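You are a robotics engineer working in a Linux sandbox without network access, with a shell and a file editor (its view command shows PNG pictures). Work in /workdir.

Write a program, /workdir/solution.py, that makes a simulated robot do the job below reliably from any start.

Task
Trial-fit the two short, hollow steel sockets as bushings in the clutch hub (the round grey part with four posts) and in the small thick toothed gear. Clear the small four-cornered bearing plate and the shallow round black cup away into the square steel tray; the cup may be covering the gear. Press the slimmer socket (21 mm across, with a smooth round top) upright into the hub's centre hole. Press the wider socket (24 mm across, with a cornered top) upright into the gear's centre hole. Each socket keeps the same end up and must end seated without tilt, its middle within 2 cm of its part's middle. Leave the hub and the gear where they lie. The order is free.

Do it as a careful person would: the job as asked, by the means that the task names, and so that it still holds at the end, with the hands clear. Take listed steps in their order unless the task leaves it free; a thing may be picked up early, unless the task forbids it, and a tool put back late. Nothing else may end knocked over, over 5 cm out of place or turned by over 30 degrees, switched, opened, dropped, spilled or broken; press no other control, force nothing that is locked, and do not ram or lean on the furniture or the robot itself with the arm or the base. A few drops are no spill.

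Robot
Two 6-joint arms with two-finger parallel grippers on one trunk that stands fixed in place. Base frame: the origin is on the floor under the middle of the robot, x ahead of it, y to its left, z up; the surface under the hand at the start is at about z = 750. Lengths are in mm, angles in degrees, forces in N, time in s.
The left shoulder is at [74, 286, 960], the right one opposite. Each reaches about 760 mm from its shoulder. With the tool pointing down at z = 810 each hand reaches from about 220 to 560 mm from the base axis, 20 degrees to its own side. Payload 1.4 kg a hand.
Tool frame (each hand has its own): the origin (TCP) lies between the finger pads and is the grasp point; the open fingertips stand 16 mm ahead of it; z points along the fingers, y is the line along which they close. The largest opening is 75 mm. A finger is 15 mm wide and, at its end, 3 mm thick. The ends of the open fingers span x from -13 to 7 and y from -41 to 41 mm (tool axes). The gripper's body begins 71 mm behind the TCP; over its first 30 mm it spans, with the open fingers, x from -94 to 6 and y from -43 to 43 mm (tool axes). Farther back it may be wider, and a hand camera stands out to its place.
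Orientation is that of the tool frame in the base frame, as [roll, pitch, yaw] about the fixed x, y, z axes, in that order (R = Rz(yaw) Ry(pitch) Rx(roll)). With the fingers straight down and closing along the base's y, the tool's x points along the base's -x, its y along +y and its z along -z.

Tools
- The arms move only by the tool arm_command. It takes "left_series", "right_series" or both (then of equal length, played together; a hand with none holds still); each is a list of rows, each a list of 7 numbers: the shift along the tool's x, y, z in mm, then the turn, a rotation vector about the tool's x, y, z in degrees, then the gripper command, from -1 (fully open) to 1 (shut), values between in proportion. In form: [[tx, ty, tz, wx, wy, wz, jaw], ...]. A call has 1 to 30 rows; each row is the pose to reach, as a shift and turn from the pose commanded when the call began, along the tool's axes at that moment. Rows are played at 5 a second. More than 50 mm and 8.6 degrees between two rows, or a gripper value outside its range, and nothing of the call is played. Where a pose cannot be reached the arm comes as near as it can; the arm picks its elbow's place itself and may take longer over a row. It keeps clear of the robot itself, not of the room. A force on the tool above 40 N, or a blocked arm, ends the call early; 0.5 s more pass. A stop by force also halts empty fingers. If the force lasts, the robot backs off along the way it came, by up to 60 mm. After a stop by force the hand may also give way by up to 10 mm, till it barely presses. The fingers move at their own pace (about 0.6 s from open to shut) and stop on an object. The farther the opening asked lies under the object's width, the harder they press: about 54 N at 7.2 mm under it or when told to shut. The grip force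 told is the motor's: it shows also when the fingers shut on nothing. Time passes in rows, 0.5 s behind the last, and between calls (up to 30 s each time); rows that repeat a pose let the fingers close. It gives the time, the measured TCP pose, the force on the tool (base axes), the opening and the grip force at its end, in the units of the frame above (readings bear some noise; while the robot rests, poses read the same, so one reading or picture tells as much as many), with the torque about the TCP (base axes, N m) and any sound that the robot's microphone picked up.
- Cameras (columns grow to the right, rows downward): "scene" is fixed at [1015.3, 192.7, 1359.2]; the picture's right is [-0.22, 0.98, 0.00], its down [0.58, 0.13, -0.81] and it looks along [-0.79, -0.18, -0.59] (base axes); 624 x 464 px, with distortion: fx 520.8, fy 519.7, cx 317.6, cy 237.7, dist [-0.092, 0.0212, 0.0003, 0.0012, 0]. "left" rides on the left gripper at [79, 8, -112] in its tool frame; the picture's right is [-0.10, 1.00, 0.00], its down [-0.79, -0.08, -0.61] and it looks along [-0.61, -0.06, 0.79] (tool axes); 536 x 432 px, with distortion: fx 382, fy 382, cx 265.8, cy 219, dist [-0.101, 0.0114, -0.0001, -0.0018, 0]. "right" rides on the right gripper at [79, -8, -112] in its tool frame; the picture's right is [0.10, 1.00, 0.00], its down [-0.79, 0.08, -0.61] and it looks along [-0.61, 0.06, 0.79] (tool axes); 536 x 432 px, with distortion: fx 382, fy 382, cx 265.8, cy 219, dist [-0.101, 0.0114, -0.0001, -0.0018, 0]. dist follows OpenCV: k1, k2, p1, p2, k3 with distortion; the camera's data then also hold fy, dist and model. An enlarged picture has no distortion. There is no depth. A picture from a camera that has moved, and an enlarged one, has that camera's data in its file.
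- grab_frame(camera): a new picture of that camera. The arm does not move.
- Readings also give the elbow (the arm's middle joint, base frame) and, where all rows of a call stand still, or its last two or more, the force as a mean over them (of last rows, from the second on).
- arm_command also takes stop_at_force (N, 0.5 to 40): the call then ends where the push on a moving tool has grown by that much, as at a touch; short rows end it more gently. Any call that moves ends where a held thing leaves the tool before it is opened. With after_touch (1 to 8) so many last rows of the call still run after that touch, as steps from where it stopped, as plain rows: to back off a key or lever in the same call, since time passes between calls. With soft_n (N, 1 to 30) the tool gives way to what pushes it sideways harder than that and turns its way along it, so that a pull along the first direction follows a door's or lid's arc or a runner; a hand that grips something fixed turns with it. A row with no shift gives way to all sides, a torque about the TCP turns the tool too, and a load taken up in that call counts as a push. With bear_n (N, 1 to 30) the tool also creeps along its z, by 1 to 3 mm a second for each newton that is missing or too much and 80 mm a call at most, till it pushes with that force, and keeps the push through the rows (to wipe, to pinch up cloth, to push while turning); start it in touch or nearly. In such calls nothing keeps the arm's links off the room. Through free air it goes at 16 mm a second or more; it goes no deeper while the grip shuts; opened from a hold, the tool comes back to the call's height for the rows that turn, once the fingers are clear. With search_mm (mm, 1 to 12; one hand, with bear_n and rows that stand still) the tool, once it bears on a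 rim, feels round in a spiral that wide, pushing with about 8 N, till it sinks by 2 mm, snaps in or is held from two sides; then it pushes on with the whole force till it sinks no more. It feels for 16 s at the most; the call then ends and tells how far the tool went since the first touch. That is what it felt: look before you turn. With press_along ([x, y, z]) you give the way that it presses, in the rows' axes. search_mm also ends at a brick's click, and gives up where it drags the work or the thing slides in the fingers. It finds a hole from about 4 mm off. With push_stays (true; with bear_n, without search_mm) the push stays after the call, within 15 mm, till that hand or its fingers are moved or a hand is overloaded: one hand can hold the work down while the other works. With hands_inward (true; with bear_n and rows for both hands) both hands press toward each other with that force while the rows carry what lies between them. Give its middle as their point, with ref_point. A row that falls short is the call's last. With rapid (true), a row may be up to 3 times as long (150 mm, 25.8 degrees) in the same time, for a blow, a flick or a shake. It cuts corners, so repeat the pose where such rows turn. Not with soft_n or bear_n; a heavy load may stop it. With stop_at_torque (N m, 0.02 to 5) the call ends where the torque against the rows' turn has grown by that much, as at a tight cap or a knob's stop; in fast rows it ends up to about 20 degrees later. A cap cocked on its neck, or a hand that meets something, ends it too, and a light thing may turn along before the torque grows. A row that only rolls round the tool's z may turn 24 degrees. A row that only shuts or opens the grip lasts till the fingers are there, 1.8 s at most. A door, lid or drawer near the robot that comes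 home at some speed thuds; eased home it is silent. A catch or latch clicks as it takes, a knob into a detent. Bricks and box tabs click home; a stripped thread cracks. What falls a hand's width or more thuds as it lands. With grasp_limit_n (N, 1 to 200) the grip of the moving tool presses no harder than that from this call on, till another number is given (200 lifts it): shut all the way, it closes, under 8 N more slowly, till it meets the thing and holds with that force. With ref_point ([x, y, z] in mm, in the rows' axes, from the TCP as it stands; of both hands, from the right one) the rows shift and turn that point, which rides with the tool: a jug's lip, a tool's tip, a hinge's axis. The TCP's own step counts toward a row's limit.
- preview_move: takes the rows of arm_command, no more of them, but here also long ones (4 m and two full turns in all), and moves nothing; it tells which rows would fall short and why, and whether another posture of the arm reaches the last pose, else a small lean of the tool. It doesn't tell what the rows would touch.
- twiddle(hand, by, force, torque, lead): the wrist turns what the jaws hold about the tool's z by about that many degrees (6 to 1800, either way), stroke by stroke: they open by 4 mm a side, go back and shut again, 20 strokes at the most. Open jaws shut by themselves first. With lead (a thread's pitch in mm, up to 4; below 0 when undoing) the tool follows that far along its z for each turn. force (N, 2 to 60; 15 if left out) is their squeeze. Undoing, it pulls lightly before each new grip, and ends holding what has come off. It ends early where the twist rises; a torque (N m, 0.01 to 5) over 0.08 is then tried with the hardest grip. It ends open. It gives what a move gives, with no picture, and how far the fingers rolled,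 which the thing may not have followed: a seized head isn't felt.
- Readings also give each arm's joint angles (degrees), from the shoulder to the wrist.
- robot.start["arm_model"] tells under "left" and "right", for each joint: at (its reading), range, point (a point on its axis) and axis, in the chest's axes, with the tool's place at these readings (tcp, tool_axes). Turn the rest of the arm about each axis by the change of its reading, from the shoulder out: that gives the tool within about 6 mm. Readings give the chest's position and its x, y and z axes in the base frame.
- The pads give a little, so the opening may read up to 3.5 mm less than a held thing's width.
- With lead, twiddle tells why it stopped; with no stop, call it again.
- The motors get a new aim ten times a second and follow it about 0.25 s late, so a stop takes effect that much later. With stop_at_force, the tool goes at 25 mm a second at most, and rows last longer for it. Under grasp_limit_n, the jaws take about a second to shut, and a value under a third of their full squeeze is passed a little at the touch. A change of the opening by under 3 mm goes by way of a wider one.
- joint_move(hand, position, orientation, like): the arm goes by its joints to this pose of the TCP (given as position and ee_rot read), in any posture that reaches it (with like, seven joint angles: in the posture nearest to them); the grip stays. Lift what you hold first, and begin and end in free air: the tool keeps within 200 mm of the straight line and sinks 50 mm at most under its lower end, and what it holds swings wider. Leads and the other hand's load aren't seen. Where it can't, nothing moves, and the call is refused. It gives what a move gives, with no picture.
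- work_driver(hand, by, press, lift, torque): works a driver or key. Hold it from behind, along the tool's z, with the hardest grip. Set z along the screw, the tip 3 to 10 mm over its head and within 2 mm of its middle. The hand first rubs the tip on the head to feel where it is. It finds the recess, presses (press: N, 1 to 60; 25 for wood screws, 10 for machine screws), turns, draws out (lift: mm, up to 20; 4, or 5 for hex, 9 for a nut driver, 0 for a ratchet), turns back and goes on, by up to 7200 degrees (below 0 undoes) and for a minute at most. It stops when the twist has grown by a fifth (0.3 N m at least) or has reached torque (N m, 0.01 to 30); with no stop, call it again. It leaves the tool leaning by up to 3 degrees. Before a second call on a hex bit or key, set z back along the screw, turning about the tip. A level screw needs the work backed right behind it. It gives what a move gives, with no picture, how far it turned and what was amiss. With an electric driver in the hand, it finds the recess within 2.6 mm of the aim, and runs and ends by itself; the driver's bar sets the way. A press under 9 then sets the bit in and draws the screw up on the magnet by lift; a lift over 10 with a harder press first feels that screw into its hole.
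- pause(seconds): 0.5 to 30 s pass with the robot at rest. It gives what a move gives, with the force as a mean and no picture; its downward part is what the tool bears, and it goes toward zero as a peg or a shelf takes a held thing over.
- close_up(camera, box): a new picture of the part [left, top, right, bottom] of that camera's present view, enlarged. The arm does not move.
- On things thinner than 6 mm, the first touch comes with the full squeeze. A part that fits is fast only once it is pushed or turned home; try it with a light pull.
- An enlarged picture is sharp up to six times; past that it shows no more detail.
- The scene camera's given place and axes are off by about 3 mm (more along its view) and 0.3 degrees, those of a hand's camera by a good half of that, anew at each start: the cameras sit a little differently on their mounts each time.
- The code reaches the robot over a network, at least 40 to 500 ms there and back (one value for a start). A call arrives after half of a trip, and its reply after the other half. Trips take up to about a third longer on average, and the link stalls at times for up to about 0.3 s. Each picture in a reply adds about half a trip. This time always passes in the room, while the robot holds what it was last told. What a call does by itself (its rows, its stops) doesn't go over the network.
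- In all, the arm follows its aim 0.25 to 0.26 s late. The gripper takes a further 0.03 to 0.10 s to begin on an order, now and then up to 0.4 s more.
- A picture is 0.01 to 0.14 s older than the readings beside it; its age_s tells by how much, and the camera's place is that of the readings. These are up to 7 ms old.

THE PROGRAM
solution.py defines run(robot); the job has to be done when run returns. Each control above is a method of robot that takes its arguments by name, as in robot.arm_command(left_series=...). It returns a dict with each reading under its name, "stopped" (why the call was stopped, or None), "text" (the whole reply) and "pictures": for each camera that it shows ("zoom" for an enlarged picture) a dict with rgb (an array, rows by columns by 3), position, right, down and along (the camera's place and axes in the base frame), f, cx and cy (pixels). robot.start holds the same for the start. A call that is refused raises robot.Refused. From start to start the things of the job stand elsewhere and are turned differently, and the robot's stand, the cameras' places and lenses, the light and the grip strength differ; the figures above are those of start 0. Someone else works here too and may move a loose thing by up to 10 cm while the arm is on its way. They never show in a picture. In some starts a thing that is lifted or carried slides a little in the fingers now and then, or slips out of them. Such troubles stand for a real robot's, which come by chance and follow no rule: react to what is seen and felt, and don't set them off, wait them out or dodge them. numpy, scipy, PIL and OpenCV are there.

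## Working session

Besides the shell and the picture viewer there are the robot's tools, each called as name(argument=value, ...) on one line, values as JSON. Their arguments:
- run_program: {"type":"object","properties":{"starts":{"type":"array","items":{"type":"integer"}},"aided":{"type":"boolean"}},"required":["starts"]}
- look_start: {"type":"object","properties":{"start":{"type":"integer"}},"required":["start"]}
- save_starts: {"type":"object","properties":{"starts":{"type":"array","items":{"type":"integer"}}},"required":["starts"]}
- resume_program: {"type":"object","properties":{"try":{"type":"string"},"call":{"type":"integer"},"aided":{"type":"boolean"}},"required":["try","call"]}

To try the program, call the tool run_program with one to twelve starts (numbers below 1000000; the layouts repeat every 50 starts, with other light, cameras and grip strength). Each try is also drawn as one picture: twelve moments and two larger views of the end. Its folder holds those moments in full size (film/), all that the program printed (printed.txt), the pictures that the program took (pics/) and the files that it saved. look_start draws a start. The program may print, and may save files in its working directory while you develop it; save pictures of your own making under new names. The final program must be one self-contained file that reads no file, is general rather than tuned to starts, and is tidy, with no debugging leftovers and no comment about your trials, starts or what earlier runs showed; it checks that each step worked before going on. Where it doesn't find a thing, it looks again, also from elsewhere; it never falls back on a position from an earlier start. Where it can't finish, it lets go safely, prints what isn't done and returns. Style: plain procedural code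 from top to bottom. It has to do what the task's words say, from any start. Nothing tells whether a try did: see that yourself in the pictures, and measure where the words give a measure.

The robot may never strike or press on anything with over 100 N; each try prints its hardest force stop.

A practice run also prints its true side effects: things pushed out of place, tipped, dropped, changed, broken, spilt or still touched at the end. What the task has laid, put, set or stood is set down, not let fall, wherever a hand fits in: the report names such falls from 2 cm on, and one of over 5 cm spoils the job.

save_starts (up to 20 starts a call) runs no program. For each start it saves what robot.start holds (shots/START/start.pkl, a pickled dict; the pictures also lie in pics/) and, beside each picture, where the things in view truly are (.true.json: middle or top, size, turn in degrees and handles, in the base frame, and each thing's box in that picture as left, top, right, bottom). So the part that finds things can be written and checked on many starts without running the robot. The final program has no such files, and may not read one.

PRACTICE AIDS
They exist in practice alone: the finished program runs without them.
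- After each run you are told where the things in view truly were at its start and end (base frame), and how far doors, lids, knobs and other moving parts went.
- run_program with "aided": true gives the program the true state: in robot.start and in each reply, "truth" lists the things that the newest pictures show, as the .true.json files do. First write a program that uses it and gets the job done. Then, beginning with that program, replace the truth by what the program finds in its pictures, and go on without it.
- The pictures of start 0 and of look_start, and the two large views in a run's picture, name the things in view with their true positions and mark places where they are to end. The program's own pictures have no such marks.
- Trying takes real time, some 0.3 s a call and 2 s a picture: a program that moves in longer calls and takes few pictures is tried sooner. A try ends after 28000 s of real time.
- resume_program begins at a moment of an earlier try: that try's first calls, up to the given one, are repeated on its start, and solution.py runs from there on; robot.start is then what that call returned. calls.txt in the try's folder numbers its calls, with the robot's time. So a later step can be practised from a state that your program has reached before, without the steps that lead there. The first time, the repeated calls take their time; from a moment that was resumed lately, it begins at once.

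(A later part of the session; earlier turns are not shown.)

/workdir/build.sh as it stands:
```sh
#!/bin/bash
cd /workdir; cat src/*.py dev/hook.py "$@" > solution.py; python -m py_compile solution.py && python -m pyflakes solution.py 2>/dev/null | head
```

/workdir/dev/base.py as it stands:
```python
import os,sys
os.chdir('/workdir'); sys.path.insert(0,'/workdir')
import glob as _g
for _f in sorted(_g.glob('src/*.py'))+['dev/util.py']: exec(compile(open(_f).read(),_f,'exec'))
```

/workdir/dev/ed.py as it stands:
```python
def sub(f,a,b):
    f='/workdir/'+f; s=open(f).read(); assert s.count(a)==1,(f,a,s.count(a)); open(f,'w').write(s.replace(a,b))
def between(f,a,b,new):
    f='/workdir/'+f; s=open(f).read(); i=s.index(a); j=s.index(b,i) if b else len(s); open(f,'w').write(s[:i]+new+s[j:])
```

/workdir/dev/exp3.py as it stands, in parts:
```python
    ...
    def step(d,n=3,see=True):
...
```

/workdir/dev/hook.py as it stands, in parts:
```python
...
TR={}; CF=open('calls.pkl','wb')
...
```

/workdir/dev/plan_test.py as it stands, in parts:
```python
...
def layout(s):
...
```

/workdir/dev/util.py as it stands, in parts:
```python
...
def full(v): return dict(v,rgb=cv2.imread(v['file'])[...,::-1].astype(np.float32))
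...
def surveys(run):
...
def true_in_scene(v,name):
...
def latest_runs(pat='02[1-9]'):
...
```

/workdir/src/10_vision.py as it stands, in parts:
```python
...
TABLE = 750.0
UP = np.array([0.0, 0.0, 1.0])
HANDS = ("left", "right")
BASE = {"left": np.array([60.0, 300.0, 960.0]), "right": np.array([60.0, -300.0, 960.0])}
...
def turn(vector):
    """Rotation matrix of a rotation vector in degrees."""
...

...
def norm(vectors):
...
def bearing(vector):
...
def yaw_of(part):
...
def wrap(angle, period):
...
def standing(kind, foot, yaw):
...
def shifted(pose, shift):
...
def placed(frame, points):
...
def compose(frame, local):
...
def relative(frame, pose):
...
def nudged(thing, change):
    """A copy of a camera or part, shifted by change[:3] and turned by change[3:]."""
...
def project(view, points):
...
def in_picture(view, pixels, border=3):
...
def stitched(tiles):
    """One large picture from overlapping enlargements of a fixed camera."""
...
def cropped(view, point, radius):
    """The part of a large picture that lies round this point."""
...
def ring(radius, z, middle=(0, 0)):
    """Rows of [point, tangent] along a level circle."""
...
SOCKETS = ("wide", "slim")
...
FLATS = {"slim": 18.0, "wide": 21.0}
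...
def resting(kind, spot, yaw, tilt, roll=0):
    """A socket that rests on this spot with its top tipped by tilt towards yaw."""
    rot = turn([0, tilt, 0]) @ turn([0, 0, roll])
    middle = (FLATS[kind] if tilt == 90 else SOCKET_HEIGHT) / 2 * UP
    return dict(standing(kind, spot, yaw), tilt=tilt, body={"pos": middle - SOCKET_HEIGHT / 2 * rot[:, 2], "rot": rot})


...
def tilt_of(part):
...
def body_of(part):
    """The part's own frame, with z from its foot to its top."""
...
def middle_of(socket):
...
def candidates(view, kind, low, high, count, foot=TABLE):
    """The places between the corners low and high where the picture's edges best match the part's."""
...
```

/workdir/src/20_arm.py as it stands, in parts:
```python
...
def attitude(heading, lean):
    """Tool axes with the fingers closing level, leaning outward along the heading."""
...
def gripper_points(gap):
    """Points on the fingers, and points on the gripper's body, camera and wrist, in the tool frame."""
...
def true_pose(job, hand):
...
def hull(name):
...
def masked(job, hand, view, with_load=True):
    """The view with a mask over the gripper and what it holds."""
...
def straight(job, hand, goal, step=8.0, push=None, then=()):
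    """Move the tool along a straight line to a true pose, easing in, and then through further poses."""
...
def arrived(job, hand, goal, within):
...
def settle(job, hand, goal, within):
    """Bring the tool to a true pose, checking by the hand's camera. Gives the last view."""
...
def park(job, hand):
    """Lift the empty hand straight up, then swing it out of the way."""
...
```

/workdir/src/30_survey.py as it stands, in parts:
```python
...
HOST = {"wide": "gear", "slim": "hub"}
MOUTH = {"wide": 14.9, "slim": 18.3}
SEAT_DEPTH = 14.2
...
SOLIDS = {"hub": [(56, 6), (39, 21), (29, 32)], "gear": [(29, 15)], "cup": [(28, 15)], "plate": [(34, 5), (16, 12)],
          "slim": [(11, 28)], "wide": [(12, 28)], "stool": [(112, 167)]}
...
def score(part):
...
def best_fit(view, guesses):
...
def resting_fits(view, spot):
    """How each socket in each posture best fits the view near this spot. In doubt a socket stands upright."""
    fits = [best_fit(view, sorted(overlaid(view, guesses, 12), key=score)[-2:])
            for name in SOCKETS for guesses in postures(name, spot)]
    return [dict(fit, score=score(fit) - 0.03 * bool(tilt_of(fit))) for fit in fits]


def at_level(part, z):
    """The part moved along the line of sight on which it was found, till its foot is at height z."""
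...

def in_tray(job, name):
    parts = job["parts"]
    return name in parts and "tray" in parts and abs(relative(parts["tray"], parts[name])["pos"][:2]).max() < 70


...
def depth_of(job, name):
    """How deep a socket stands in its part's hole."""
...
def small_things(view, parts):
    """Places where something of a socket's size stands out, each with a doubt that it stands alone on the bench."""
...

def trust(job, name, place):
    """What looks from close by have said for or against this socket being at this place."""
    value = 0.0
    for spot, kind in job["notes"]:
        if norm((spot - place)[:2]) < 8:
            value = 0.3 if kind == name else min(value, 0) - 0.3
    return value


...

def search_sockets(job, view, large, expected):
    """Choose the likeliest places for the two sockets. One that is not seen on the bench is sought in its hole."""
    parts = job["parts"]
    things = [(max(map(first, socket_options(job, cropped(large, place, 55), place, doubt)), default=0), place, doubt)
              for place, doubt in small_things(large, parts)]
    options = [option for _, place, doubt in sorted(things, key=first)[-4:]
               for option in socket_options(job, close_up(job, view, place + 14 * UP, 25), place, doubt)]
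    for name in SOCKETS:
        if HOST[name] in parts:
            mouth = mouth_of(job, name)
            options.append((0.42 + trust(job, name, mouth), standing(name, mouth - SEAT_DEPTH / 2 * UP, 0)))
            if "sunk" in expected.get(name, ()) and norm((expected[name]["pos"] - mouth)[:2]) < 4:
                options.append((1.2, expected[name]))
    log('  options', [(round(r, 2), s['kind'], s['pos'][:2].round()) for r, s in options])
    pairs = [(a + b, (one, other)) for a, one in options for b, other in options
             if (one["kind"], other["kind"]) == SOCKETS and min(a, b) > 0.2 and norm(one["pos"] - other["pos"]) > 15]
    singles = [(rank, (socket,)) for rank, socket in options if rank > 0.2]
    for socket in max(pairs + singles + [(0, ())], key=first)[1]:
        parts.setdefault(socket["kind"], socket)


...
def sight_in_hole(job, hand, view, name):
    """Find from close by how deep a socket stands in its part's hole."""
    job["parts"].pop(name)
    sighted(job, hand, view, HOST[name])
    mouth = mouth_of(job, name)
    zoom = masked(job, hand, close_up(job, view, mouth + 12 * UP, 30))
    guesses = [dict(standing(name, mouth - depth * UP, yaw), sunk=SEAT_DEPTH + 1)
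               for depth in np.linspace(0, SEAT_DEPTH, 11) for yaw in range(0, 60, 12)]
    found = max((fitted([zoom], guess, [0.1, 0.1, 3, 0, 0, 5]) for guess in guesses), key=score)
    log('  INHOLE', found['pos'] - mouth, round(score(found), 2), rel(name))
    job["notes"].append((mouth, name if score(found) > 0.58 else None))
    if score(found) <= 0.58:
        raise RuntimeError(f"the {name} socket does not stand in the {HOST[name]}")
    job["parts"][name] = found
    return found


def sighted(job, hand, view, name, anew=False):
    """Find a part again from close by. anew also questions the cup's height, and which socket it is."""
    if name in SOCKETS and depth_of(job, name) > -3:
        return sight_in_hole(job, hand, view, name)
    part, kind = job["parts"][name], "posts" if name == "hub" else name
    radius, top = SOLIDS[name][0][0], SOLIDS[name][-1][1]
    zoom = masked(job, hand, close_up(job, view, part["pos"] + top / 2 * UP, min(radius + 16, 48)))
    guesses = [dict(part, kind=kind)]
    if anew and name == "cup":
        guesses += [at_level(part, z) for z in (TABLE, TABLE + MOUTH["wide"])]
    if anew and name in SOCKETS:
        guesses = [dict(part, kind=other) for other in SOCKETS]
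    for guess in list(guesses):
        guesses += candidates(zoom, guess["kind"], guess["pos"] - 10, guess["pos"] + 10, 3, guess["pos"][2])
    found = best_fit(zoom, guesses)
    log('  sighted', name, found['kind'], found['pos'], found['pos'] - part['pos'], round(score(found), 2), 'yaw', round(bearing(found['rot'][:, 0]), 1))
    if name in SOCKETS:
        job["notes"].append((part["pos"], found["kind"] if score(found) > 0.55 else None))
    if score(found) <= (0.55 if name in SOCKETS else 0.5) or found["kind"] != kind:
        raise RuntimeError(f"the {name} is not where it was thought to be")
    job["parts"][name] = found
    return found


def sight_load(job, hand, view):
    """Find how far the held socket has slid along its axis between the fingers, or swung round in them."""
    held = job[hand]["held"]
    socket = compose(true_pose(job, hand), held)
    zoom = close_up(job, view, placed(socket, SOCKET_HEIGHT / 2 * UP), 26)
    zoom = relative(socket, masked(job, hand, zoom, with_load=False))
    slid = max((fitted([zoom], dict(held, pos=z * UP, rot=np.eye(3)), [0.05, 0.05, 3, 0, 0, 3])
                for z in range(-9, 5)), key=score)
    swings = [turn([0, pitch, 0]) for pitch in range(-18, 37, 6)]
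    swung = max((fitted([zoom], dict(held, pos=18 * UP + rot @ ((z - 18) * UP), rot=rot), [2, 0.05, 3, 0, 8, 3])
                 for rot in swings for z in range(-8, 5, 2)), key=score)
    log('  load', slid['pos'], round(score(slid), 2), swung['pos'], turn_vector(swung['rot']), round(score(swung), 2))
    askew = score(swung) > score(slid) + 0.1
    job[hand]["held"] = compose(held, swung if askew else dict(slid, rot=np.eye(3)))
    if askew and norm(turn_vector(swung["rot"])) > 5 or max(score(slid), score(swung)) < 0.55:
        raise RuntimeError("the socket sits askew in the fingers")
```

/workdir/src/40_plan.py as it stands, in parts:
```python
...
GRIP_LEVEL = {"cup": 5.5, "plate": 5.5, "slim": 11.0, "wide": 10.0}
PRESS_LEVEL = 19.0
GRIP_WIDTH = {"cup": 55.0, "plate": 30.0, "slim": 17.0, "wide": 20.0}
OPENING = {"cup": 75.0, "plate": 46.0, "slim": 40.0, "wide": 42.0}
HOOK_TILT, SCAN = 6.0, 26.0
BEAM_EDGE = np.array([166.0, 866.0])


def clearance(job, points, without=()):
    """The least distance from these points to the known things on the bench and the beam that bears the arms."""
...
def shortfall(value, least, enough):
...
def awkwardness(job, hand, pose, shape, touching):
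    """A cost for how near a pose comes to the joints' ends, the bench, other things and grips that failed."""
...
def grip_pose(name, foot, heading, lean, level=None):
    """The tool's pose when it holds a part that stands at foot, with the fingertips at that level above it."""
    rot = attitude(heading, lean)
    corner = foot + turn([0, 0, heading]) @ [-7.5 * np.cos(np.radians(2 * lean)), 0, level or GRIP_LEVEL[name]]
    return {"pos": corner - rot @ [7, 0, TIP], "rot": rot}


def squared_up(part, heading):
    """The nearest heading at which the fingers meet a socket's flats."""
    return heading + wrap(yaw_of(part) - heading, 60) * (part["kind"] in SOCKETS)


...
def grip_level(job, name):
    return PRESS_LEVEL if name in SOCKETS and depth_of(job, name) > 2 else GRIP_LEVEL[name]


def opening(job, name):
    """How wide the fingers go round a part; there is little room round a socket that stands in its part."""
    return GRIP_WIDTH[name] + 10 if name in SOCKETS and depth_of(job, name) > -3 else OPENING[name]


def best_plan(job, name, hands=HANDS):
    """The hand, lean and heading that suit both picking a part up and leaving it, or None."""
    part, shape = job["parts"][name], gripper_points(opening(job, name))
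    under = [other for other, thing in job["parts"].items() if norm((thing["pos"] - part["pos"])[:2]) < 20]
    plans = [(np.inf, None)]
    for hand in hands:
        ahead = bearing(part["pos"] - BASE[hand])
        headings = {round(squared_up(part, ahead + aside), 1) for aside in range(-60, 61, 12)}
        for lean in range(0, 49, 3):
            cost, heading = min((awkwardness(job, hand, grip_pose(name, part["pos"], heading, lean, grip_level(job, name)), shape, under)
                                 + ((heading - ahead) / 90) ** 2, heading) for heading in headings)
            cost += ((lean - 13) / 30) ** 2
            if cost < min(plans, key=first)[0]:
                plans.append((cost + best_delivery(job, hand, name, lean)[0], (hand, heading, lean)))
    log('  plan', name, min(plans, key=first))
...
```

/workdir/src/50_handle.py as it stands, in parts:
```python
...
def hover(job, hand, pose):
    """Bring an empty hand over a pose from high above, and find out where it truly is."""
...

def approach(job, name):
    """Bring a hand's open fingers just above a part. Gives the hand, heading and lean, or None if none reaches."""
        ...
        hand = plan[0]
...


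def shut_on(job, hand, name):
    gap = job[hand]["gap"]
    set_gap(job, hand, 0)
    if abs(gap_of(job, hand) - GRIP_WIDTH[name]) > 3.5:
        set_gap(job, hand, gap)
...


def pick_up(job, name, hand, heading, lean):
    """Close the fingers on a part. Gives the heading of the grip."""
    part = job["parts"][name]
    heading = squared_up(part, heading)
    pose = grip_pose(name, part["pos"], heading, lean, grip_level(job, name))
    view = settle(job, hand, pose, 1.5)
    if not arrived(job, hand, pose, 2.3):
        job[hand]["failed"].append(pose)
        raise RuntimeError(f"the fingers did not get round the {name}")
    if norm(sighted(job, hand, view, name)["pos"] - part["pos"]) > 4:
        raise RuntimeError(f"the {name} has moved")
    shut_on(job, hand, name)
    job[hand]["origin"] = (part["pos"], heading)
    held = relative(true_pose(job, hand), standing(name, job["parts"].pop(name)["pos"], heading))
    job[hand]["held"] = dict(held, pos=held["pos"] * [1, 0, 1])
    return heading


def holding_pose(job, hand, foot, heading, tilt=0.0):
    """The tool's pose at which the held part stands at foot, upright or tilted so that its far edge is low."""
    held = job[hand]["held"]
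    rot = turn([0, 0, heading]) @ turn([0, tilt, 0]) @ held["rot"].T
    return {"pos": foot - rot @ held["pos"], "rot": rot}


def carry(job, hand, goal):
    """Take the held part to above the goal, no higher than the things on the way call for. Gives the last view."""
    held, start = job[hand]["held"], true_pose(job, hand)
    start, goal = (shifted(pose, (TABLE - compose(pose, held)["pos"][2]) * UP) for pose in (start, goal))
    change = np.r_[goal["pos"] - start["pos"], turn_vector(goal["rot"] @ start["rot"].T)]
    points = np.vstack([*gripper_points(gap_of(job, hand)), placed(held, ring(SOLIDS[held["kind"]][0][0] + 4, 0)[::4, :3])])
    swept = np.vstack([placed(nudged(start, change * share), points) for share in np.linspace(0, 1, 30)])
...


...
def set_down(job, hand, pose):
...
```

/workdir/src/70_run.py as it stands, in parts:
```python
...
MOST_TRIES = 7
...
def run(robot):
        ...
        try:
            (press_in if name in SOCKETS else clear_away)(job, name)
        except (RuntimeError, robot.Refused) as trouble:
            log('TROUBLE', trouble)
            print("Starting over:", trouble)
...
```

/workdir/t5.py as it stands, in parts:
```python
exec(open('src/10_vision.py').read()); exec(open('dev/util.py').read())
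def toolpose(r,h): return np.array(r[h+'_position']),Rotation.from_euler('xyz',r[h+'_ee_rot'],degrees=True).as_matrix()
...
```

```bash
cd /workdir && cat > /tmp/p.py <<'E'
exec(open('/workdir/dev/ed.py').read())
between('src/30_survey.py','def trust','def search_sockets','''def state_of(socket):
    return socket["kind"], tilt_of(socket)


def trust(job, socket):
    """What looks from close by have said for or against this socket resting so at this place."""
    value = 0.0
    for spot, state in job["notes"]:
        if norm((spot - socket["pos"])[:2]) < 8:
            value = 0.3 if state == state_of(socket) else min(value, 0) - 0.3
    return value


def socket_options(job, view, place, doubt):
    """The sockets as fitted at this place, each with a rank for how likely it is to be there."""
    return [(score(fit) - doubt + trust(job, fit), fit) for fit in resting_fits(view, place)]


''')
sub('src/30_survey.py','''    things = [(max(map(first, socket_options(job, cropped(large, place, 55), place, doubt)), default=0), place, doubt)
              for place, doubt in small_things(large, parts)]''','''    things = [(max(map(first, socket_options(job, cropped(large, place, 55), place, doubt))), place, doubt)
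              for place, doubt in small_things(large, parts) if doubt < 0.5]''')
sub('src/30_survey.py','''            options.append((0.42 + trust(job, name, mouth), standing(name, mouth - SEAT_DEPTH / 2 * UP, 0)))''','''            entered = standing(name, mouth - SEAT_DEPTH / 2 * UP, 0)
            options.append((0.42 + trust(job, entered), entered))''')
sub('src/30_survey.py',"[(round(r, 2), s['kind'], s['pos'][:2].round()) for r, s in options]","[(round(r, 2), s['kind'], s['pos'][:2].round(), tilt_of(s)) for r, s in sorted(options, key=first)[:-9:-1]]")
sub('src/30_survey.py','''(mouth, name if score(found) > 0.58 else None)''','''(mouth, state_of(found) if score(found) > 0.58 else None)''')
between('src/30_survey.py','def sighted','def sight_load','''def sight_socket(job, hand, view, name):
    """Find a socket on the bench again from close by, and note which one it is and how it rests."""
    part = job["parts"][name]
    found = max(resting_fits(masked(job, hand, close_up(job, view, middle_of(part), 28)), part["pos"]), key=score)
    state = state_of(found) if score(found) > 0.52 else None
    log('  sighted', name, state_of(found), found['pos'], found['pos'] - part['pos'], round(score(found), 2), 'yaw', round(yaw_of(found), 1))
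    job["notes"] += [(part["pos"], None)] + [(found["pos"], state)] * bool(state)
    if state != state_of(part):
        raise RuntimeError(f"the {name} socket is not as it was thought to be")
    job["parts"][name] = found
    return found


def sighted(job, hand, view, name, anew=False):
    """Find a part again from close by. anew also questions the cup's height."""
    if name in SOCKETS:
        return (sight_in_hole if depth_of(job, name) > -3 else sight_socket)(job, hand, view, name)
    part = job["parts"][name]
    radius, top = SOLIDS[name][0][0], SOLIDS[name][-1][1]
    zoom = masked(job, hand, close_up(job, view, part["pos"] + top / 2 * UP, min(radius + 16, 48)))
    guesses = [dict(part, kind="posts" if name == "hub" else name)]
    if anew and name == "cup":
        guesses += [at_level(part, z) for z in (TABLE, TABLE + MOUTH["wide"])]
    for guess in list(guesses):
        guesses += candidates(zoom, guess["kind"], guess["pos"] - 10, guess["pos"] + 10, 3, guess["pos"][2])
    found = best_fit(zoom, guesses)
    log('  sighted', name, found['pos'], found['pos'] - part['pos'], round(score(found), 2), 'yaw', round(yaw_of(found), 1))
    if score(found) <= 0.5:
        raise RuntimeError(f"the {name} is not where it was thought to be")
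    job["parts"][name] = found
    return found


''')
E
python /tmp/p.py && cat > dev/c3.py <<'E'
exec(open('/workdir/dev/base.py').read())
def log(*a):
    global L; L=a
runs=(latest_runs('0[23][0-9]' if 0 else '02[1-9]')+[os.path.basename(r) for r in sorted(glob.glob('runs/030_start3*'))]+['032_start%d'%s for s in (10,15,17,24,29)])[int(sys.argv[1])::2]
for run in runs:
    S,V=surveys(run); k=-1 if run[:3]=='032' else 0; large=stitched([full(v) for v in S[k]])
    Z=[v for v in V.values() if 'search_sockets' in v['tag'] and S[k][-1]['pic']<v['pic']<S[k][-1]['pic']+5]
    if len(Z)<2: continue
    Z0=Z[0]
    if k: Z=list(V.values())[-2:]+Z
    def close_up(job,view,p,r):
        for z in Z:
            z=full(z)
            if in_picture(z,project(z,p),100): return z
        return cropped(large,p,55)
    job={'parts':{k:p for k,p in Z0['parts'].items() if k not in SOCKETS},'notes':[]}
    t=time.time(); search_sockets(job,large,large,{})
    res=[(round(norm(true_in_scene(Z0,n)[:2]-job['parts'][n]['pos'][:2])),tilt_of(job['parts'][n])) if n in job['parts'] else None for n in SOCKETS]
    tp=[true_in_scene(Z0,n)[:2] for n in SOCKETS]
    print(run[:3],run[9:],res,'%.0fs'%(time.time()-t),'|',' '.join('%s%d:%.2f%s'%(o[1][0],o[3],o[0],'WS'[int(np.argmin([norm(o[2]-p) for p in tp]))] if min(norm(o[2]-p) for p in tp)<12 else '?') for o in L[1][:6]))
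E
export OMP_NUM_THREADS=1; python dev/c3.py 0 > v/a.txt & python dev/c3.py 1 > v/b.txt; wait; cat v/a.txt v/b.txt
```

```text
027 0 [(1, 0), (1, 0)] 10s | s0:0.83S w0:0.73W w0:0.68S s180:0.59S s0:0.56W w180:0.50S
024 2 [(0, 0), (1, 0)] 12s | s0:0.76S w0:0.68S w0:0.64W s180:0.59S w180:0.53S s0:0.47W
026 4 [(0, 0), (0, 0)] 10s | w0:0.81W s0:0.75S w180:0.63S s180:0.63S s0:0.59W w0:0.59S
028 6 [(1, 0), (1, 0)] 11s | s0:0.69S w0:0.58W s180:0.55S w180:0.52S w0:0.51S w90:0.50?
027 8 [(320, 0), (321, 0)] 12s | w0:0.95S s0:0.75S s180:0.71S w180:0.71S w0:0.61W s0:0.52W
027 10 [(0, 0), (0, 0)] 8s | s0:0.74S w0:0.57W s0:0.57? w0:0.53S s180:0.47S s180:0.47?
026 12 [(1, 0), (1, 0)] 12s | w0:0.76W w0:0.72S s0:0.69S s180:0.66S w180:0.60S w180:0.52W
027 14 [(1, 0), (1, 0)] 10s | s0:0.79S w0:0.70W w0:0.69S s180:0.60S w180:0.58S s0:0.45W
029 16 [(0, 0), (0, 0)] 12s | s0:0.77S w0:0.64W w0:0.62S s180:0.52S s0:0.46W w90:0.43?
029 18 [(1, 0), (0, 0)] 10s | w0:0.76S s0:0.71S s180:0.70S w180:0.68S w0:0.64W s0:0.54?
028 20 [(0, 0), (0, 0)] 12s | w0:0.71W s0:0.68S s180:0.56S s0:0.55W s180:0.55W w180:0.50S
029 22 [(1, 0), (1, 0)] 11s | w0:0.79W s0:0.63S s0:0.57S s0:0.51W s180:0.49W w90:0.46?
029 24 [(1, 0), (0, 0)] 10s | s0:0.79S w0:0.69W w0:0.68S s180:0.55S w180:0.55S s0:0.48?
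027 27 [(0, 0), (0, 0)] 11s | w0:0.53W s0:0.45S w90:0.44? s0:0.42? w90:0.39? w0:0.37?
029 29 [(1, 0), (1, 0)] 10s | w0:0.72W s0:0.68S w0:0.54S w180:0.52S s0:0.51W s180:0.49S
026 1 [(1, 0), (0, 180)] 8s | w0:0.74S s180:0.74S w0:0.73W s0:0.72S w180:0.70S s0:0.52W
027 3 [(1, 0), (1, 0)] 13s | s0:0.78S w0:0.67S s180:0.60S w180:0.55S w0:0.55W s0:0.45W
026 5 [(1, 0), (1, 0)] 12s | s0:0.77S w0:0.71W w0:0.65S s0:0.56W s180:0.54S s0:0.52?
028 7 [(1, 0), (0, 0)] 11s | w0:0.83W s0:0.73S s0:0.61W w0:0.58S w180:0.54W s180:0.53W
028 9 [(1, 0), (1, 0)] 12s | w0:0.76W s0:0.75S w0:0.65S w180:0.56W s180:0.55W s0:0.52W
029 11 [(0, 0), (0, 0)] 10s | w0:0.75W s0:0.72S w0:0.58S w180:0.52W s0:0.51W s180:0.51S
027 13 [(0, 0), (1, 0)] 11s | s0:0.78S w0:0.68S w0:0.58W s180:0.57S w0:0.54? w180:0.53S
028 15 [(0, 0), (1, 0)] 10s | s0:0.76S w0:0.63S w0:0.61W s180:0.57S w180:0.52S s0:0.42?
028 17 [(1, 0), (1, 0)] 12s | s0:0.77S w0:0.63W w0:0.63S s180:0.57S w180:0.56S s180:0.45W
029 19 [(1, 0), (1, 0)] 12s | s0:0.75S w0:0.66W w0:0.66S s180:0.60S s180:0.57W w180:0.56S
027 21 [(0, 0), (0, 0)] 10s | s0:0.71S w0:0.68W w0:0.58S s0:0.49W s180:0.49S w180:0.49S
026 23 [(347, 0), (701, 0)] 14s | w0:0.87S s0:0.80S w180:0.73S s180:0.72S s0:0.54? w0:0.52W
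029 26 [(0, 0), (0, 0)] 10s | w0:0.74W s0:0.64S w0:0.61S s180:0.58S s0:0.56W s180:0.55W
027 28 [(1, 0), (1, 0)] 9s | s0:0.73S w0:0.70S w0:0.68W s180:0.59S w180:0.54S s180:0.45W
027 31 [(0, 0), (1, 0)] 11s | s0:0.75S w0:0.69W w0:0.62S s0:0.58W s180:0.57S w180:0.54STraceback (most recent call last):
  File "/workdir/dev/c3.py", line 18, in <module>
    res=[(round(norm(true_in_scene(Z0,n)[:2]-job['parts'][n]['pos'][:2])),tilt_of(job['parts'][n])) if n in job['parts'] else None for n in SOCKETS]
                     ~~~~~~~~~~~~~^^^^^^
  File "dev/util.py", line 68, in true_in_scene
    M=cv2.estimateAffinePartial2D(np.array([TR[n]['centre'][:2] for n in N]),np.array([P[n]['pos'][:2] for n in N]),method=cv2.RANSAC,ransacReprojThreshold=4)[0]
      ~~~~~~~~~~~~~~~~~~~~~~~~~~~^^^^^^^^^^^^^^^^^^^^^^^^^^^^^^^^^^^^^^^^^^^^^^^^^^^^^^^^^^^^^^^^^^^^^^^^^^^^^^^^^^^^^^^^^^^^^^^^^^^^^^^^^^^^^^^^^^^^^^^^^^^^^
cv2.error: OpenCV(4.12.0) /io/opencv/modules/calib3d/src/ptsetreg.cpp:1108: error: (-215:Assertion failed) count >= 0 && to.checkVector(2) == count in function 'estimateAffinePartial2D'

Traceback (most recent call last):
  File "/workdir/dev/c3.py", line 18, in <module>
    res=[(round(norm(true_in_scene(Z0,n)[:2]-job['parts'][n]['pos'][:2])),tilt_of(job['parts'][n])) if n in job['parts'] else None for n in SOCKETS]
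                     ~~~~~~~~~~~~~^^^^^^
  File "dev/util.py", line 68, in true_in_scene
    M=cv2.estimateAffinePartial2D(np.array([TR[n]['centre'][:2] for n in N]),np.array([P[n]['pos'][:2] for n in N]),method=cv2.RANSAC,ransacReprojThreshold=4)[0]
      ~~~~~~~~~~~~~~~~~~~~~~~~~~~^^^^^^^^^^^^^^^^^^^^^^^^^^^^^^^^^^^^^^^^^^^^^^^^^^^^^^^^^^^^^^^^^^^^^^^^^^^^^^^^^^^^^^^^^^^^^^^^^^^^^^^^^^^^^^^^^^^^^^^^^^^^^
cv2.error: OpenCV(4.12.0) /io/opencv/modules/calib3d/src/ptsetreg.cpp:1108: error: (-215:Assertion failed) count >= 0 && to.checkVector(2) == count in function 'estimateAffinePartial2D'
```

```bash
cd /workdir && sed -i 's/score(fit) - 0.03 \* bool(tilt_of(fit))/score(fit) - 0.03 * tilt_of(fit) \/ 90/' src/30_survey.py && sed -i "s/^runs=.*/runs=(latest_runs() if len(sys.argv)>2 else ['032_start%d'%s for s in (10,15,17,24,29)])[int(sys.argv[1])::2]/" dev/c3.py; export OMP_NUM_THREADS=1; python dev/c3.py 0 > v/a.txt & python dev/c3.py 1 > v/b.txt; wait; cat v/a.txt v/b.txt
```

```text
032 10 [(1, 90), (1, 90)] 8s | w90:0.61W s90:0.60S s90:0.58W s0:0.51? w90:0.48S s0:0.43?
032 17 [(0, 90), (3, 90)] 11s | w90:0.59W s90:0.58W s90:0.57S w90:0.54S w0:0.44? s0:0.42?
032 29 [(1, 0), (4, 90)] 12s | w0:0.66W w90:0.64S s90:0.63S s0:0.44W s0:0.42? s0:0.40S
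032 15 [(2, 90), (2, 90)] 9s | s90:0.63S w90:0.63S w90:0.61W s90:0.44W w0:0.43W s0:0.42?
032 24 [(1, 90), (1, 90)] 10s | s90:0.65S w90:0.63W w90:0.59S s90:0.53W w90:0.45? s0:0.44?
```

```bash
cd /workdir && cat > /tmp/p.py <<'E'
exec(open('/workdir/dev/ed.py').read())
sub('src/10_vision.py','(FLATS[kind] if tilt == 90 else','(FLATS[kind] if abs(tilt) == 90 else')
sub('src/40_plan.py','''PRESS_LEVEL = 19.0
''','''PRESS_LEVEL, LYING_LEVEL = 19.0, 2.5
''')
sub('src/40_plan.py','''HOOK_TILT, SCAN = 6.0, 26.0
''','''HOOK_TILT, SCAN = 6.0, 26.0
LEANS = (-27, 48)
''')
sub('src/40_plan.py','''    rot = attitude(heading, lean)
    corner = foot + turn([0, 0, heading]) @ [-7.5 * np.cos(np.radians(2 * lean)), 0, level or GRIP_LEVEL[name]]
''','''    rot, level = attitude(heading, lean), (level or GRIP_LEVEL[name]) + max(-lean, 0) / 4
    corner = foot + turn([0, 0, heading]) @ [-7.5 * np.cos(np.radians(2 * max(lean, 0))), 0, level]
''')
sub('src/40_plan.py','''    """The nearest heading at which the fingers meet a socket's flats."""
    return heading + wrap(yaw_of(part) - heading, 60) * (part["kind"] in SOCKETS)''','''    """The nearest heading at which the fingers meet a socket's sides squarely."""
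    return heading + wrap(yaw_of(part) - heading, 180 if tilt_of(part) == 90 else 60) * (part["kind"] in SOCKETS)


def tilt_along(part, heading):
    """The part's tilt, negative where its top points against the heading."""
    return tilt_of(part) * (1 if abs(wrap(yaw_of(part) - heading, 360)) < 90 else -1)''')
sub('src/40_plan.py','''    return PRESS_LEVEL if name in SOCKETS and depth_of(job, name) > 2 else GRIP_LEVEL[name]''','''    if tilt_of(job["parts"][name]) == 90:
        return LYING_LEVEL
    return PRESS_LEVEL if name in SOCKETS and depth_of(job, name) > 2 else GRIP_LEVEL[name]''')
open('/workdir/src/40_plan.py','a').write('''

def turning_spot(job, hand, name, own):
    """Cost, place and heading for righting the socket from own: open bench, where the hand can lean both ways."""
    shape = gripper_points(OPENING[name])
    middle = job["parts"]["gear" if "gear" in job["parts"] else "hub"]["pos"]
    spots = [middle + turn([0, 0, angle]) @ [radius, 0, 0] for radius in (65, 90, 115) for angle in range(0, 360, 20)]
    options = [(np.inf, None, None)]
    for spot in spots + [own]:
        cost = shortfall(clearance(job, spot[None] - 50 * UP, [name]), 18, 40) + norm(spot - own) / 300
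        if cost < np.inf and spot[0] > min(own[0] + 25, middle[0] - 30) and not over_tray(job, spot):
            for aside in range(-60, 61, 20):
                heading = bearing(spot - BASE[hand]) + aside
                worst = max(awkwardness(job, hand, grip_pose(name, spot, heading, lean, 4), shape, [name]) for lean in LEANS)
                options.append((cost + worst + (aside / 90) ** 2, spot, heading))
    return min(options, key=first)


def parting_tilt(tilt, lean):
    """The tilt at which to let go of a fallen socket gripped so: for it to drop onto its foot, or else its side."""
    least = min((wrap(tilt + lean - end, 360) for end in LEANS), key=abs)
    return tilt if 24 < abs(least) < 90 else least


def best_righting(job, name, hands=HANDS):
    """The hand, heading and lean for gripping a fallen socket so as to bring it nearest to upright, or None."""
    part, shape = job["parts"][name], gripper_points(opening(job, name))
    plans = [(np.inf, None)]
    for hand in hands:
        onward = turning_spot(job, hand, name, part["pos"])[0]
        for heading in squared_headings(part, bearing(part["pos"] - BASE[hand])):
            for lean in range(LEANS[0], LEANS[1] + 1, 3):
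                left = abs(parting_tilt(tilt_along(part, heading), lean))
                cost = (left / 15) ** 2 if left < 45 else 9 + shortfall(180 - left, 55, 90)
                pose = grip_pose(name, part["pos"], heading, lean, grip_level(job, name))
                plans.append((onward + cost + awkwardness(job, hand, pose, shape, [name]), (hand, heading, lean)))
    log('  plan', name, min(plans, key=first))
    return min(plans, key=first)[1]
''')
sub('src/40_plan.py','''        headings = {round(squared_up(part, ahead + aside), 1) for aside in range(-60, 61, 12)}
''','''        headings = squared_headings(part, ahead)
''')
sub('src/40_plan.py','def tilt_along','''def squared_headings(part, ahead):
    return {round(squared_up(part, ahead + aside), 1) for aside in range(-60, 61, 12)}


def tilt_along''')
sub('src/30_survey.py','''def in_tray(job, name):
    parts = job["parts"]
    return name in parts and "tray" in parts and abs(relative(parts["tray"], parts[name])["pos"][:2]).max() < 70
''','''def over_tray(job, place):
    tray = job["parts"].get("tray")
    return bool(tray) and abs((place - tray["pos"]) @ tray["rot"][:, :2]).max() < 80


def in_tray(job, name):
    return name in job["parts"] and over_tray(job, job["parts"][name]["pos"])
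''')
E
python /tmp/p.py && cat > dev/e4.py <<'E'
__name__='x'; exec(open('/workdir/dev/plan_test.py').read())
from collections import Counter
rng=np.random.default_rng(int(sys.argv[1])); R=Counter(); t=time.time()
for s in range(int(sys.argv[1]),40,2):
    for n in('wide','slim'):
      for rep in range(2):
        job=layout(s); P=job['parts']; edge=min(P['wide']['pos'][0],P['slim']['pos'][0],P['gear']['pos'][0]-100); P.pop('cup'); P.pop('plate')
        if n=='slim': P['wide']['pos']=P['gear']['pos']+UP
        while 1:
            u=rng.uniform(-0.5,1); p=P[n]['pos']+max(u,0)*(P[HOST[n]]['pos']-P[n]['pos'])+turn([0,0,rng.uniform(0,360)])@[rng.uniform(15,45),0,0]
            if p[0]>=edge and clearance(job,p[None]-50*UP,[n])>13 and not over_tray(job,p): break
        tilt=180 if rng.uniform()<0.15 else 90; P[n]=resting(n,p,rng.uniform(0,360),tilt); seq=[]; clr=clearance(job,p[None]-50*UP,[n])
        while tilt_of(P[n]) and len(seq)<4:
            plan=best_righting(job,n)
            if not plan: seq.append('none'); break
            h,hd,l=plan; left=parting_tilt(tilt_along(P[n],hd),l); c,spot,h2=turning_spot(job,h,n,P[n]['pos']); seq.append(h[0]+('+' if l>0 else '-')+('U' if abs(left)<45 else 'L'))
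            P[n]=resting(n,spot,h2+180*(left<0),0 if abs(left)<45 else 90)
        if not tilt_of(P[n]) and not best_plan(job,n): seq.append('nopress')
        if seq[-1][:2]=='no' or len(seq)>3: print(s,n,p[:2].round(),'clr %.0f'%clr,seq,[round(turning_spot(job,h,n,p)[0],1) for h in HANDS])
        R[tilt,' '.join(seq)]+=1
print(sorted(R.items()),time.time()-t)
E
export OMP_NUM_THREADS=1; python dev/e4.py 0 > v/a.txt & python dev/e4.py 1 > v/b.txt; wait; cat v/a.txt v/b.txt | sed 's/np.float64//g'
```

```text
0 wide [ 366. -187.] clr 23 ['none'] [inf, (0.7)]
8 wide [ 519. -180.] clr 41 ['none'] [inf, inf]
8 wide [ 492. -214.] clr 76 ['none'] [inf, inf]
8 slim [463.  96.] clr 45 ['none'] [inf, inf]
8 slim [518.  64.] clr 21 ['none'] [inf, inf]
12 wide [ 364. -154.] clr 15 ['none'] [inf, (0.6)]
12 slim [326.   4.] clr 16 ['none'] [inf, (1.2)]
20 slim [ 457. -110.] clr 21 ['none'] [inf, (1.5)]
30 wide [ 450. -163.] clr 24 ['none'] [inf, (1.3)]
30 slim [482.   9.] clr 25 ['none'] [inf, (1.9)]
32 slim [311.  98.] clr 14 ['none'] [inf, (1.3)]
38 wide [ 418. -143.] clr 16 ['none'] [inf, (1.4)]
38 slim [504. -67.] clr 17 ['none'] [inf, (1.7)]
[((90, 'l-U'), 1), ((90, 'none'), 11), ((90, 'r+L r+U'), 2), ((90, 'r+L r-U'), 10), ((90, 'r+U'), 24), ((90, 'r-L r+U'), 1), ((90, 'r-L r-U'), 1), ((90, 'r-U'), 19), ((180, 'none'), 2), ((180, 'r+L r+U'), 6), ((180, 'r-L r-U'), 3)] 49.107563972473145
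3 wide [ 444. -181.] clr 68 ['none'] [inf, inf]
3 wide [ 471. -194.] clr 64 ['none'] [inf, inf]
3 slim [442.  47.] clr 25 ['none'] [inf, inf]
25 wide [ 534. -263.] clr 126 ['none'] [inf, inf]
25 wide [ 535. -199.] clr 63 ['none'] [inf, inf]
25 slim [418. 136.] clr 31 ['none'] [inf, (2.7)]
25 slim [426. 103.] clr 36 ['r+L', 'none'] [inf, (2.6)]
39 wide [ 494. -260.] clr 122 ['none'] [inf, inf]
39 wide [ 496. -265.] clr 126 ['none'] [inf, inf]
39 slim [436. -60.] clr 38 ['r-L', 'none'] [inf, (2.8)]
[((90, 'l-U'), 1), ((90, 'none'), 8), ((90, 'r+L none'), 1), ((90, 'r+L r-U'), 10), ((90, 'r+U'), 24), ((90, 'r-L none'), 1), ((90, 'r-L r+U'), 2), ((90, 'r-L r-U'), 1), ((90, 'r-U'), 20), ((180, 'r+L r+U'), 11), ((180, 'r-L r-U'), 1)] 49.55179047584534
```

```bash
cd /workdir && cat > /tmp/p.py <<'E'
exec(open('/workdir/dev/ed.py').read())
sub('src/40_plan.py','for aside in range(-60, 61, 20):','for aside in range(-100, 101, 20):')
sub('src/40_plan.py','''    """How wide the fingers go round a part; there is little room round a socket that stands in its part."""
    return GRIP_WIDTH[name] + 10 if''','''    """How wide the fingers go round a part; there is little room round a socket that has fallen or stands in its part."""
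    if tilt_of(job["parts"][name]):
        return GRIP_WIDTH[name] + 13
    return GRIP_WIDTH[name] + 10 if''')
E
python /tmp/p.py; export OMP_NUM_THREADS=1; python dev/e4.py 0 > v/a.txt & python dev/e4.py 1 > v/b.txt; wait; cat v/a.txt v/b.txt | sed 's/np.float64//g'
```

```text
12 wide [ 364. -154.] clr 15 ['none'] [inf, (0.6)]
12 slim [326.   4.] clr 16 ['none'] [inf, (1.2)]
20 slim [ 457. -110.] clr 21 ['none'] [inf, (1.5)]
32 slim [311.  98.] clr 14 ['none'] [(1.9), (1.3)]
38 wide [ 418. -143.] clr 16 ['none'] [inf, (1.4)]
[((90, 'l+U'), 4), ((90, 'l-U'), 1), ((90, 'none'), 5), ((90, 'r+L r+U'), 1), ((90, 'r+L r-U'), 11), ((90, 'r+U'), 27), ((90, 'r-L r+U'), 1), ((90, 'r-L r-U'), 1), ((90, 'r-U'), 18), ((180, 'r+L r+U'), 6), ((180, 'r+L r-U'), 2), ((180, 'r-L r-U'), 3)] 68.56135487556458
25 slim [418. 136.] clr 31 ['none'] [inf, (2.4)]
[((90, 'l+U'), 1), ((90, 'l-L r+U'), 1), ((90, 'l-U'), 4), ((90, 'none'), 1), ((90, 'r+L r-U'), 9), ((90, 'r+U'), 27), ((90, 'r-L r+U'), 2), ((90, 'r-L r-U'), 3), ((90, 'r-U'), 20), ((180, 'r+L r+U'), 8), ((180, 'r+L r-U'), 3), ((180, 'r-L r-U'), 1)] 68.73045420646667
```

```bash
cd /workdir && cat > /tmp/p.py <<'E'
exec(open('/workdir/dev/ed.py').read())
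between('src/50_handle.py','def approach','def shut_on','''def approach(job, name, planner=best_plan):
    """Bring a hand's open fingers just above a part. Gives the hand, heading and lean, or None if none reaches."""
    hands, foot, level = list(HANDS), job["parts"][name]["pos"], grip_level(job, name)
    while plan := planner(job, name, hands):
        hand, heading, lean = plan
        hover(job, hand, grip_pose(name, foot, heading, max(lean, 0), level))
        if plan := planner(job, name, [hand]):
            hand, heading, lean = plan
            job[hand]["gap"] = opening(job, name)
            view = settle(job, hand, shifted(grip_pose(name, foot, heading, max(lean, 0), level), 30 * UP), 2.5)
            sighted(job, hand, view, name, anew=True)
            return plan
        hands.remove(hand)
        park(job, hand)
    return None


''')
sub('src/50_handle.py','GRIP_WIDTH[name]) > 3.5','GRIP_WIDTH[name]) > 4')
between('src/50_handle.py','def pick_up','def holding_pose','''def pick_up(job, name, hand, heading, lean):
    """Close the fingers on a part. Gives the heading of the grip."""
    part = job["parts"][name]
    heading = squared_up(part, heading)
    tilt = tilt_along(part, heading)
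    pose = grip_pose(name, part["pos"], heading, lean, grip_level(job, name))
    if tilt:
        settle(job, hand, shifted(pose, 20 * UP), 2.5)
    view = settle(job, hand, pose, 1.5)
    if not arrived(job, hand, pose, 2.3):
        job[hand]["failed"].append(pose)
        raise RuntimeError(f"the fingers did not get round the {name}")
    if not tilt and norm(sighted(job, hand, view, name)["pos"] - part["pos"]) > 4:
        raise RuntimeError(f"the {name} has moved")
    shut_on(job, hand, name)
    body = body_of(resting(name, job["parts"].pop(name)["pos"], heading, tilt))
    held = relative(true_pose(job, hand), body)
    job[hand]["held"] = {"kind": name, "pos": held["pos"] * [1, 0, 1], "rot": held["rot"]}
    job[hand]["origin"] = (body["pos"], heading, tilt)
    return heading


''')
sub('src/50_handle.py','''    held, start = job[hand]["held"], true_pose(job, hand)
    start, goal = (shifted(pose, (TABLE - compose(pose, held)["pos"][2]) * UP) for pose in (start, goal))
''','''    load = placed(job[hand]["held"], hull(job[hand]["held"]["kind"]) * [1.2, 1.2, 1])
    start, goal = (shifted(pose, (TABLE - placed(pose, load)[:, 2].min()) * UP) for pose in (true_pose(job, hand), goal))
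''')
sub('src/50_handle.py','''placed(held, ring(SOLIDS[held["kind"]][0][0] + 4, 0)[::4, :3])])''','load])')
open('/workdir/src/50_handle.py','a').write('''

def stand_up(job, name):
    """Stand a fallen socket on its foot. Where one grip will not do, leave it lying handy for the next."""
    yaw = yaw_of(job["parts"][name])
    plan = approach(job, name, best_righting)
    if plan and tilt_along(job["parts"][name], yaw) == -90:
        park(job, plan[0])
        plan = approach(job, name, best_righting)
    if not plan:
        raise RuntimeError(f"no hand gets round the fallen {name} socket")
    hand, _, lean = plan
    part = job["parts"][name]
    _, spot, heading = turning_spot(job, hand, name)
    if spot is None:
        raise RuntimeError(f"there is no room for standing the {name} socket up")
    tilt = parting_tilt(tilt_along(part, pick_up(job, name, *plan)), lean)
    lowest = (hull(name) @ turn([0, tilt, 0]).T)[:, 2].min()
    pose = holding_pose(job, hand, spot - lowest * UP, heading, tilt)
    carry(job, hand, pose)
    set_down(job, hand, pose)
    job["notes"].append((spot, (name, 0 if abs(tilt) < 45 else 90)))
''')
sub('src/40_plan.py','''def turning_spot(job, hand, name, own):
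    """Cost, place and heading for righting the socket from own: open bench, where the hand can lean both ways."""
    shape = gripper_points(OPENING[name])''','''def turning_spot(job, hand, name):
    """Cost, place and heading for standing a socket up: on open bench, where the hand can lean both ways."""
    own, shape = job["parts"][name]["pos"], gripper_points(OPENING[name])''')
sub('src/40_plan.py','turning_spot(job, hand, name, part["pos"])','turning_spot(job, hand, name)')
sub('src/70_run.py','''        try:
            (press_in if name in SOCKETS else clear_away)(job, name)
''','''        step = clear_away if name not in SOCKETS else stand_up if tilt_of(job["parts"][name]) else press_in
        try:
            step(job, name)
''')
E
python /tmp/p.py; sed -i "s/turning_spot(job,h,n,P\[n\]\['pos'\])/turning_spot(job,h,n)/; s/turning_spot(job,h,n,p)/turning_spot(job,h,n)/" dev/e4.py
cat > dev/exp12.py <<'E'
# practice only: drop each socket once or twice during the carry
ORDER=("cup","slim","wide"); MOST_TRIES=8
DROP={'slim':2,'wide':1}; ST={}
_carry=carry; _play=play
def carry(job,hand,goal):
    name=job[hand]['held']['kind']
    if sys._getframe(1).f_code.co_name=='press_in':
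        rng=np.random.default_rng(int(abs(job['parts']['hub']['pos'].sum())*100))
        if name=='wide' and DROP[name]:
            straight(job,hand,shifted(true_pose(job,hand),35*UP)); ST['n']=int(rng.integers(3,7)); DROP[name]-=1
            straight(job,hand,nudged(true_pose(job,hand),np.r_[30,0,0,turn([0,0,rng.uniform(0,360)])@[35,0,0]]))
        if DROP[name]: ST['n']=int(rng.integers(7,30)); DROP[name]-=1
    try: return _carry(job,hand,goal)
    finally: ST.pop('n',None)
def play(job,hand,rows,touching=False):
    if 'n' in ST:
        if ST['n']<len(rows):
            k=ST.pop('n'); rows=list(rows)+[rows[-1]]*9
            series=[[float(v) for v in r]+[1.0 if i<k else -0.3] for i,r in enumerate(rows[:k+4])]
            job['reading']=job['robot'].arm_command(**{hand+'_series':series})
            try: straight(job,hand,shifted(true_pose(job,hand),UP))
            except RuntimeError: pass
            job[hand]['gap']=50; job[hand].pop('held')
            raise RuntimeError('test drop')
        ST['n']-=len(rows)
    return _play(job,hand,rows,touching)
_survey=survey
def survey(job):
    _survey(job); P=job['parts']
    s=' | '.join('%s true %s t%d seen %s'%(n[0],np.array(TR[n]['centre'],int),TR[n]['tilt'],(P[n]['pos'].astype(int),tilt_of(P[n])) if n in P else None) for n in SOCKETS if n in TR).replace('array','')
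    log('SURVEY',s)
E
./build.sh dev/exp12.py
```

```text
(no output)
```

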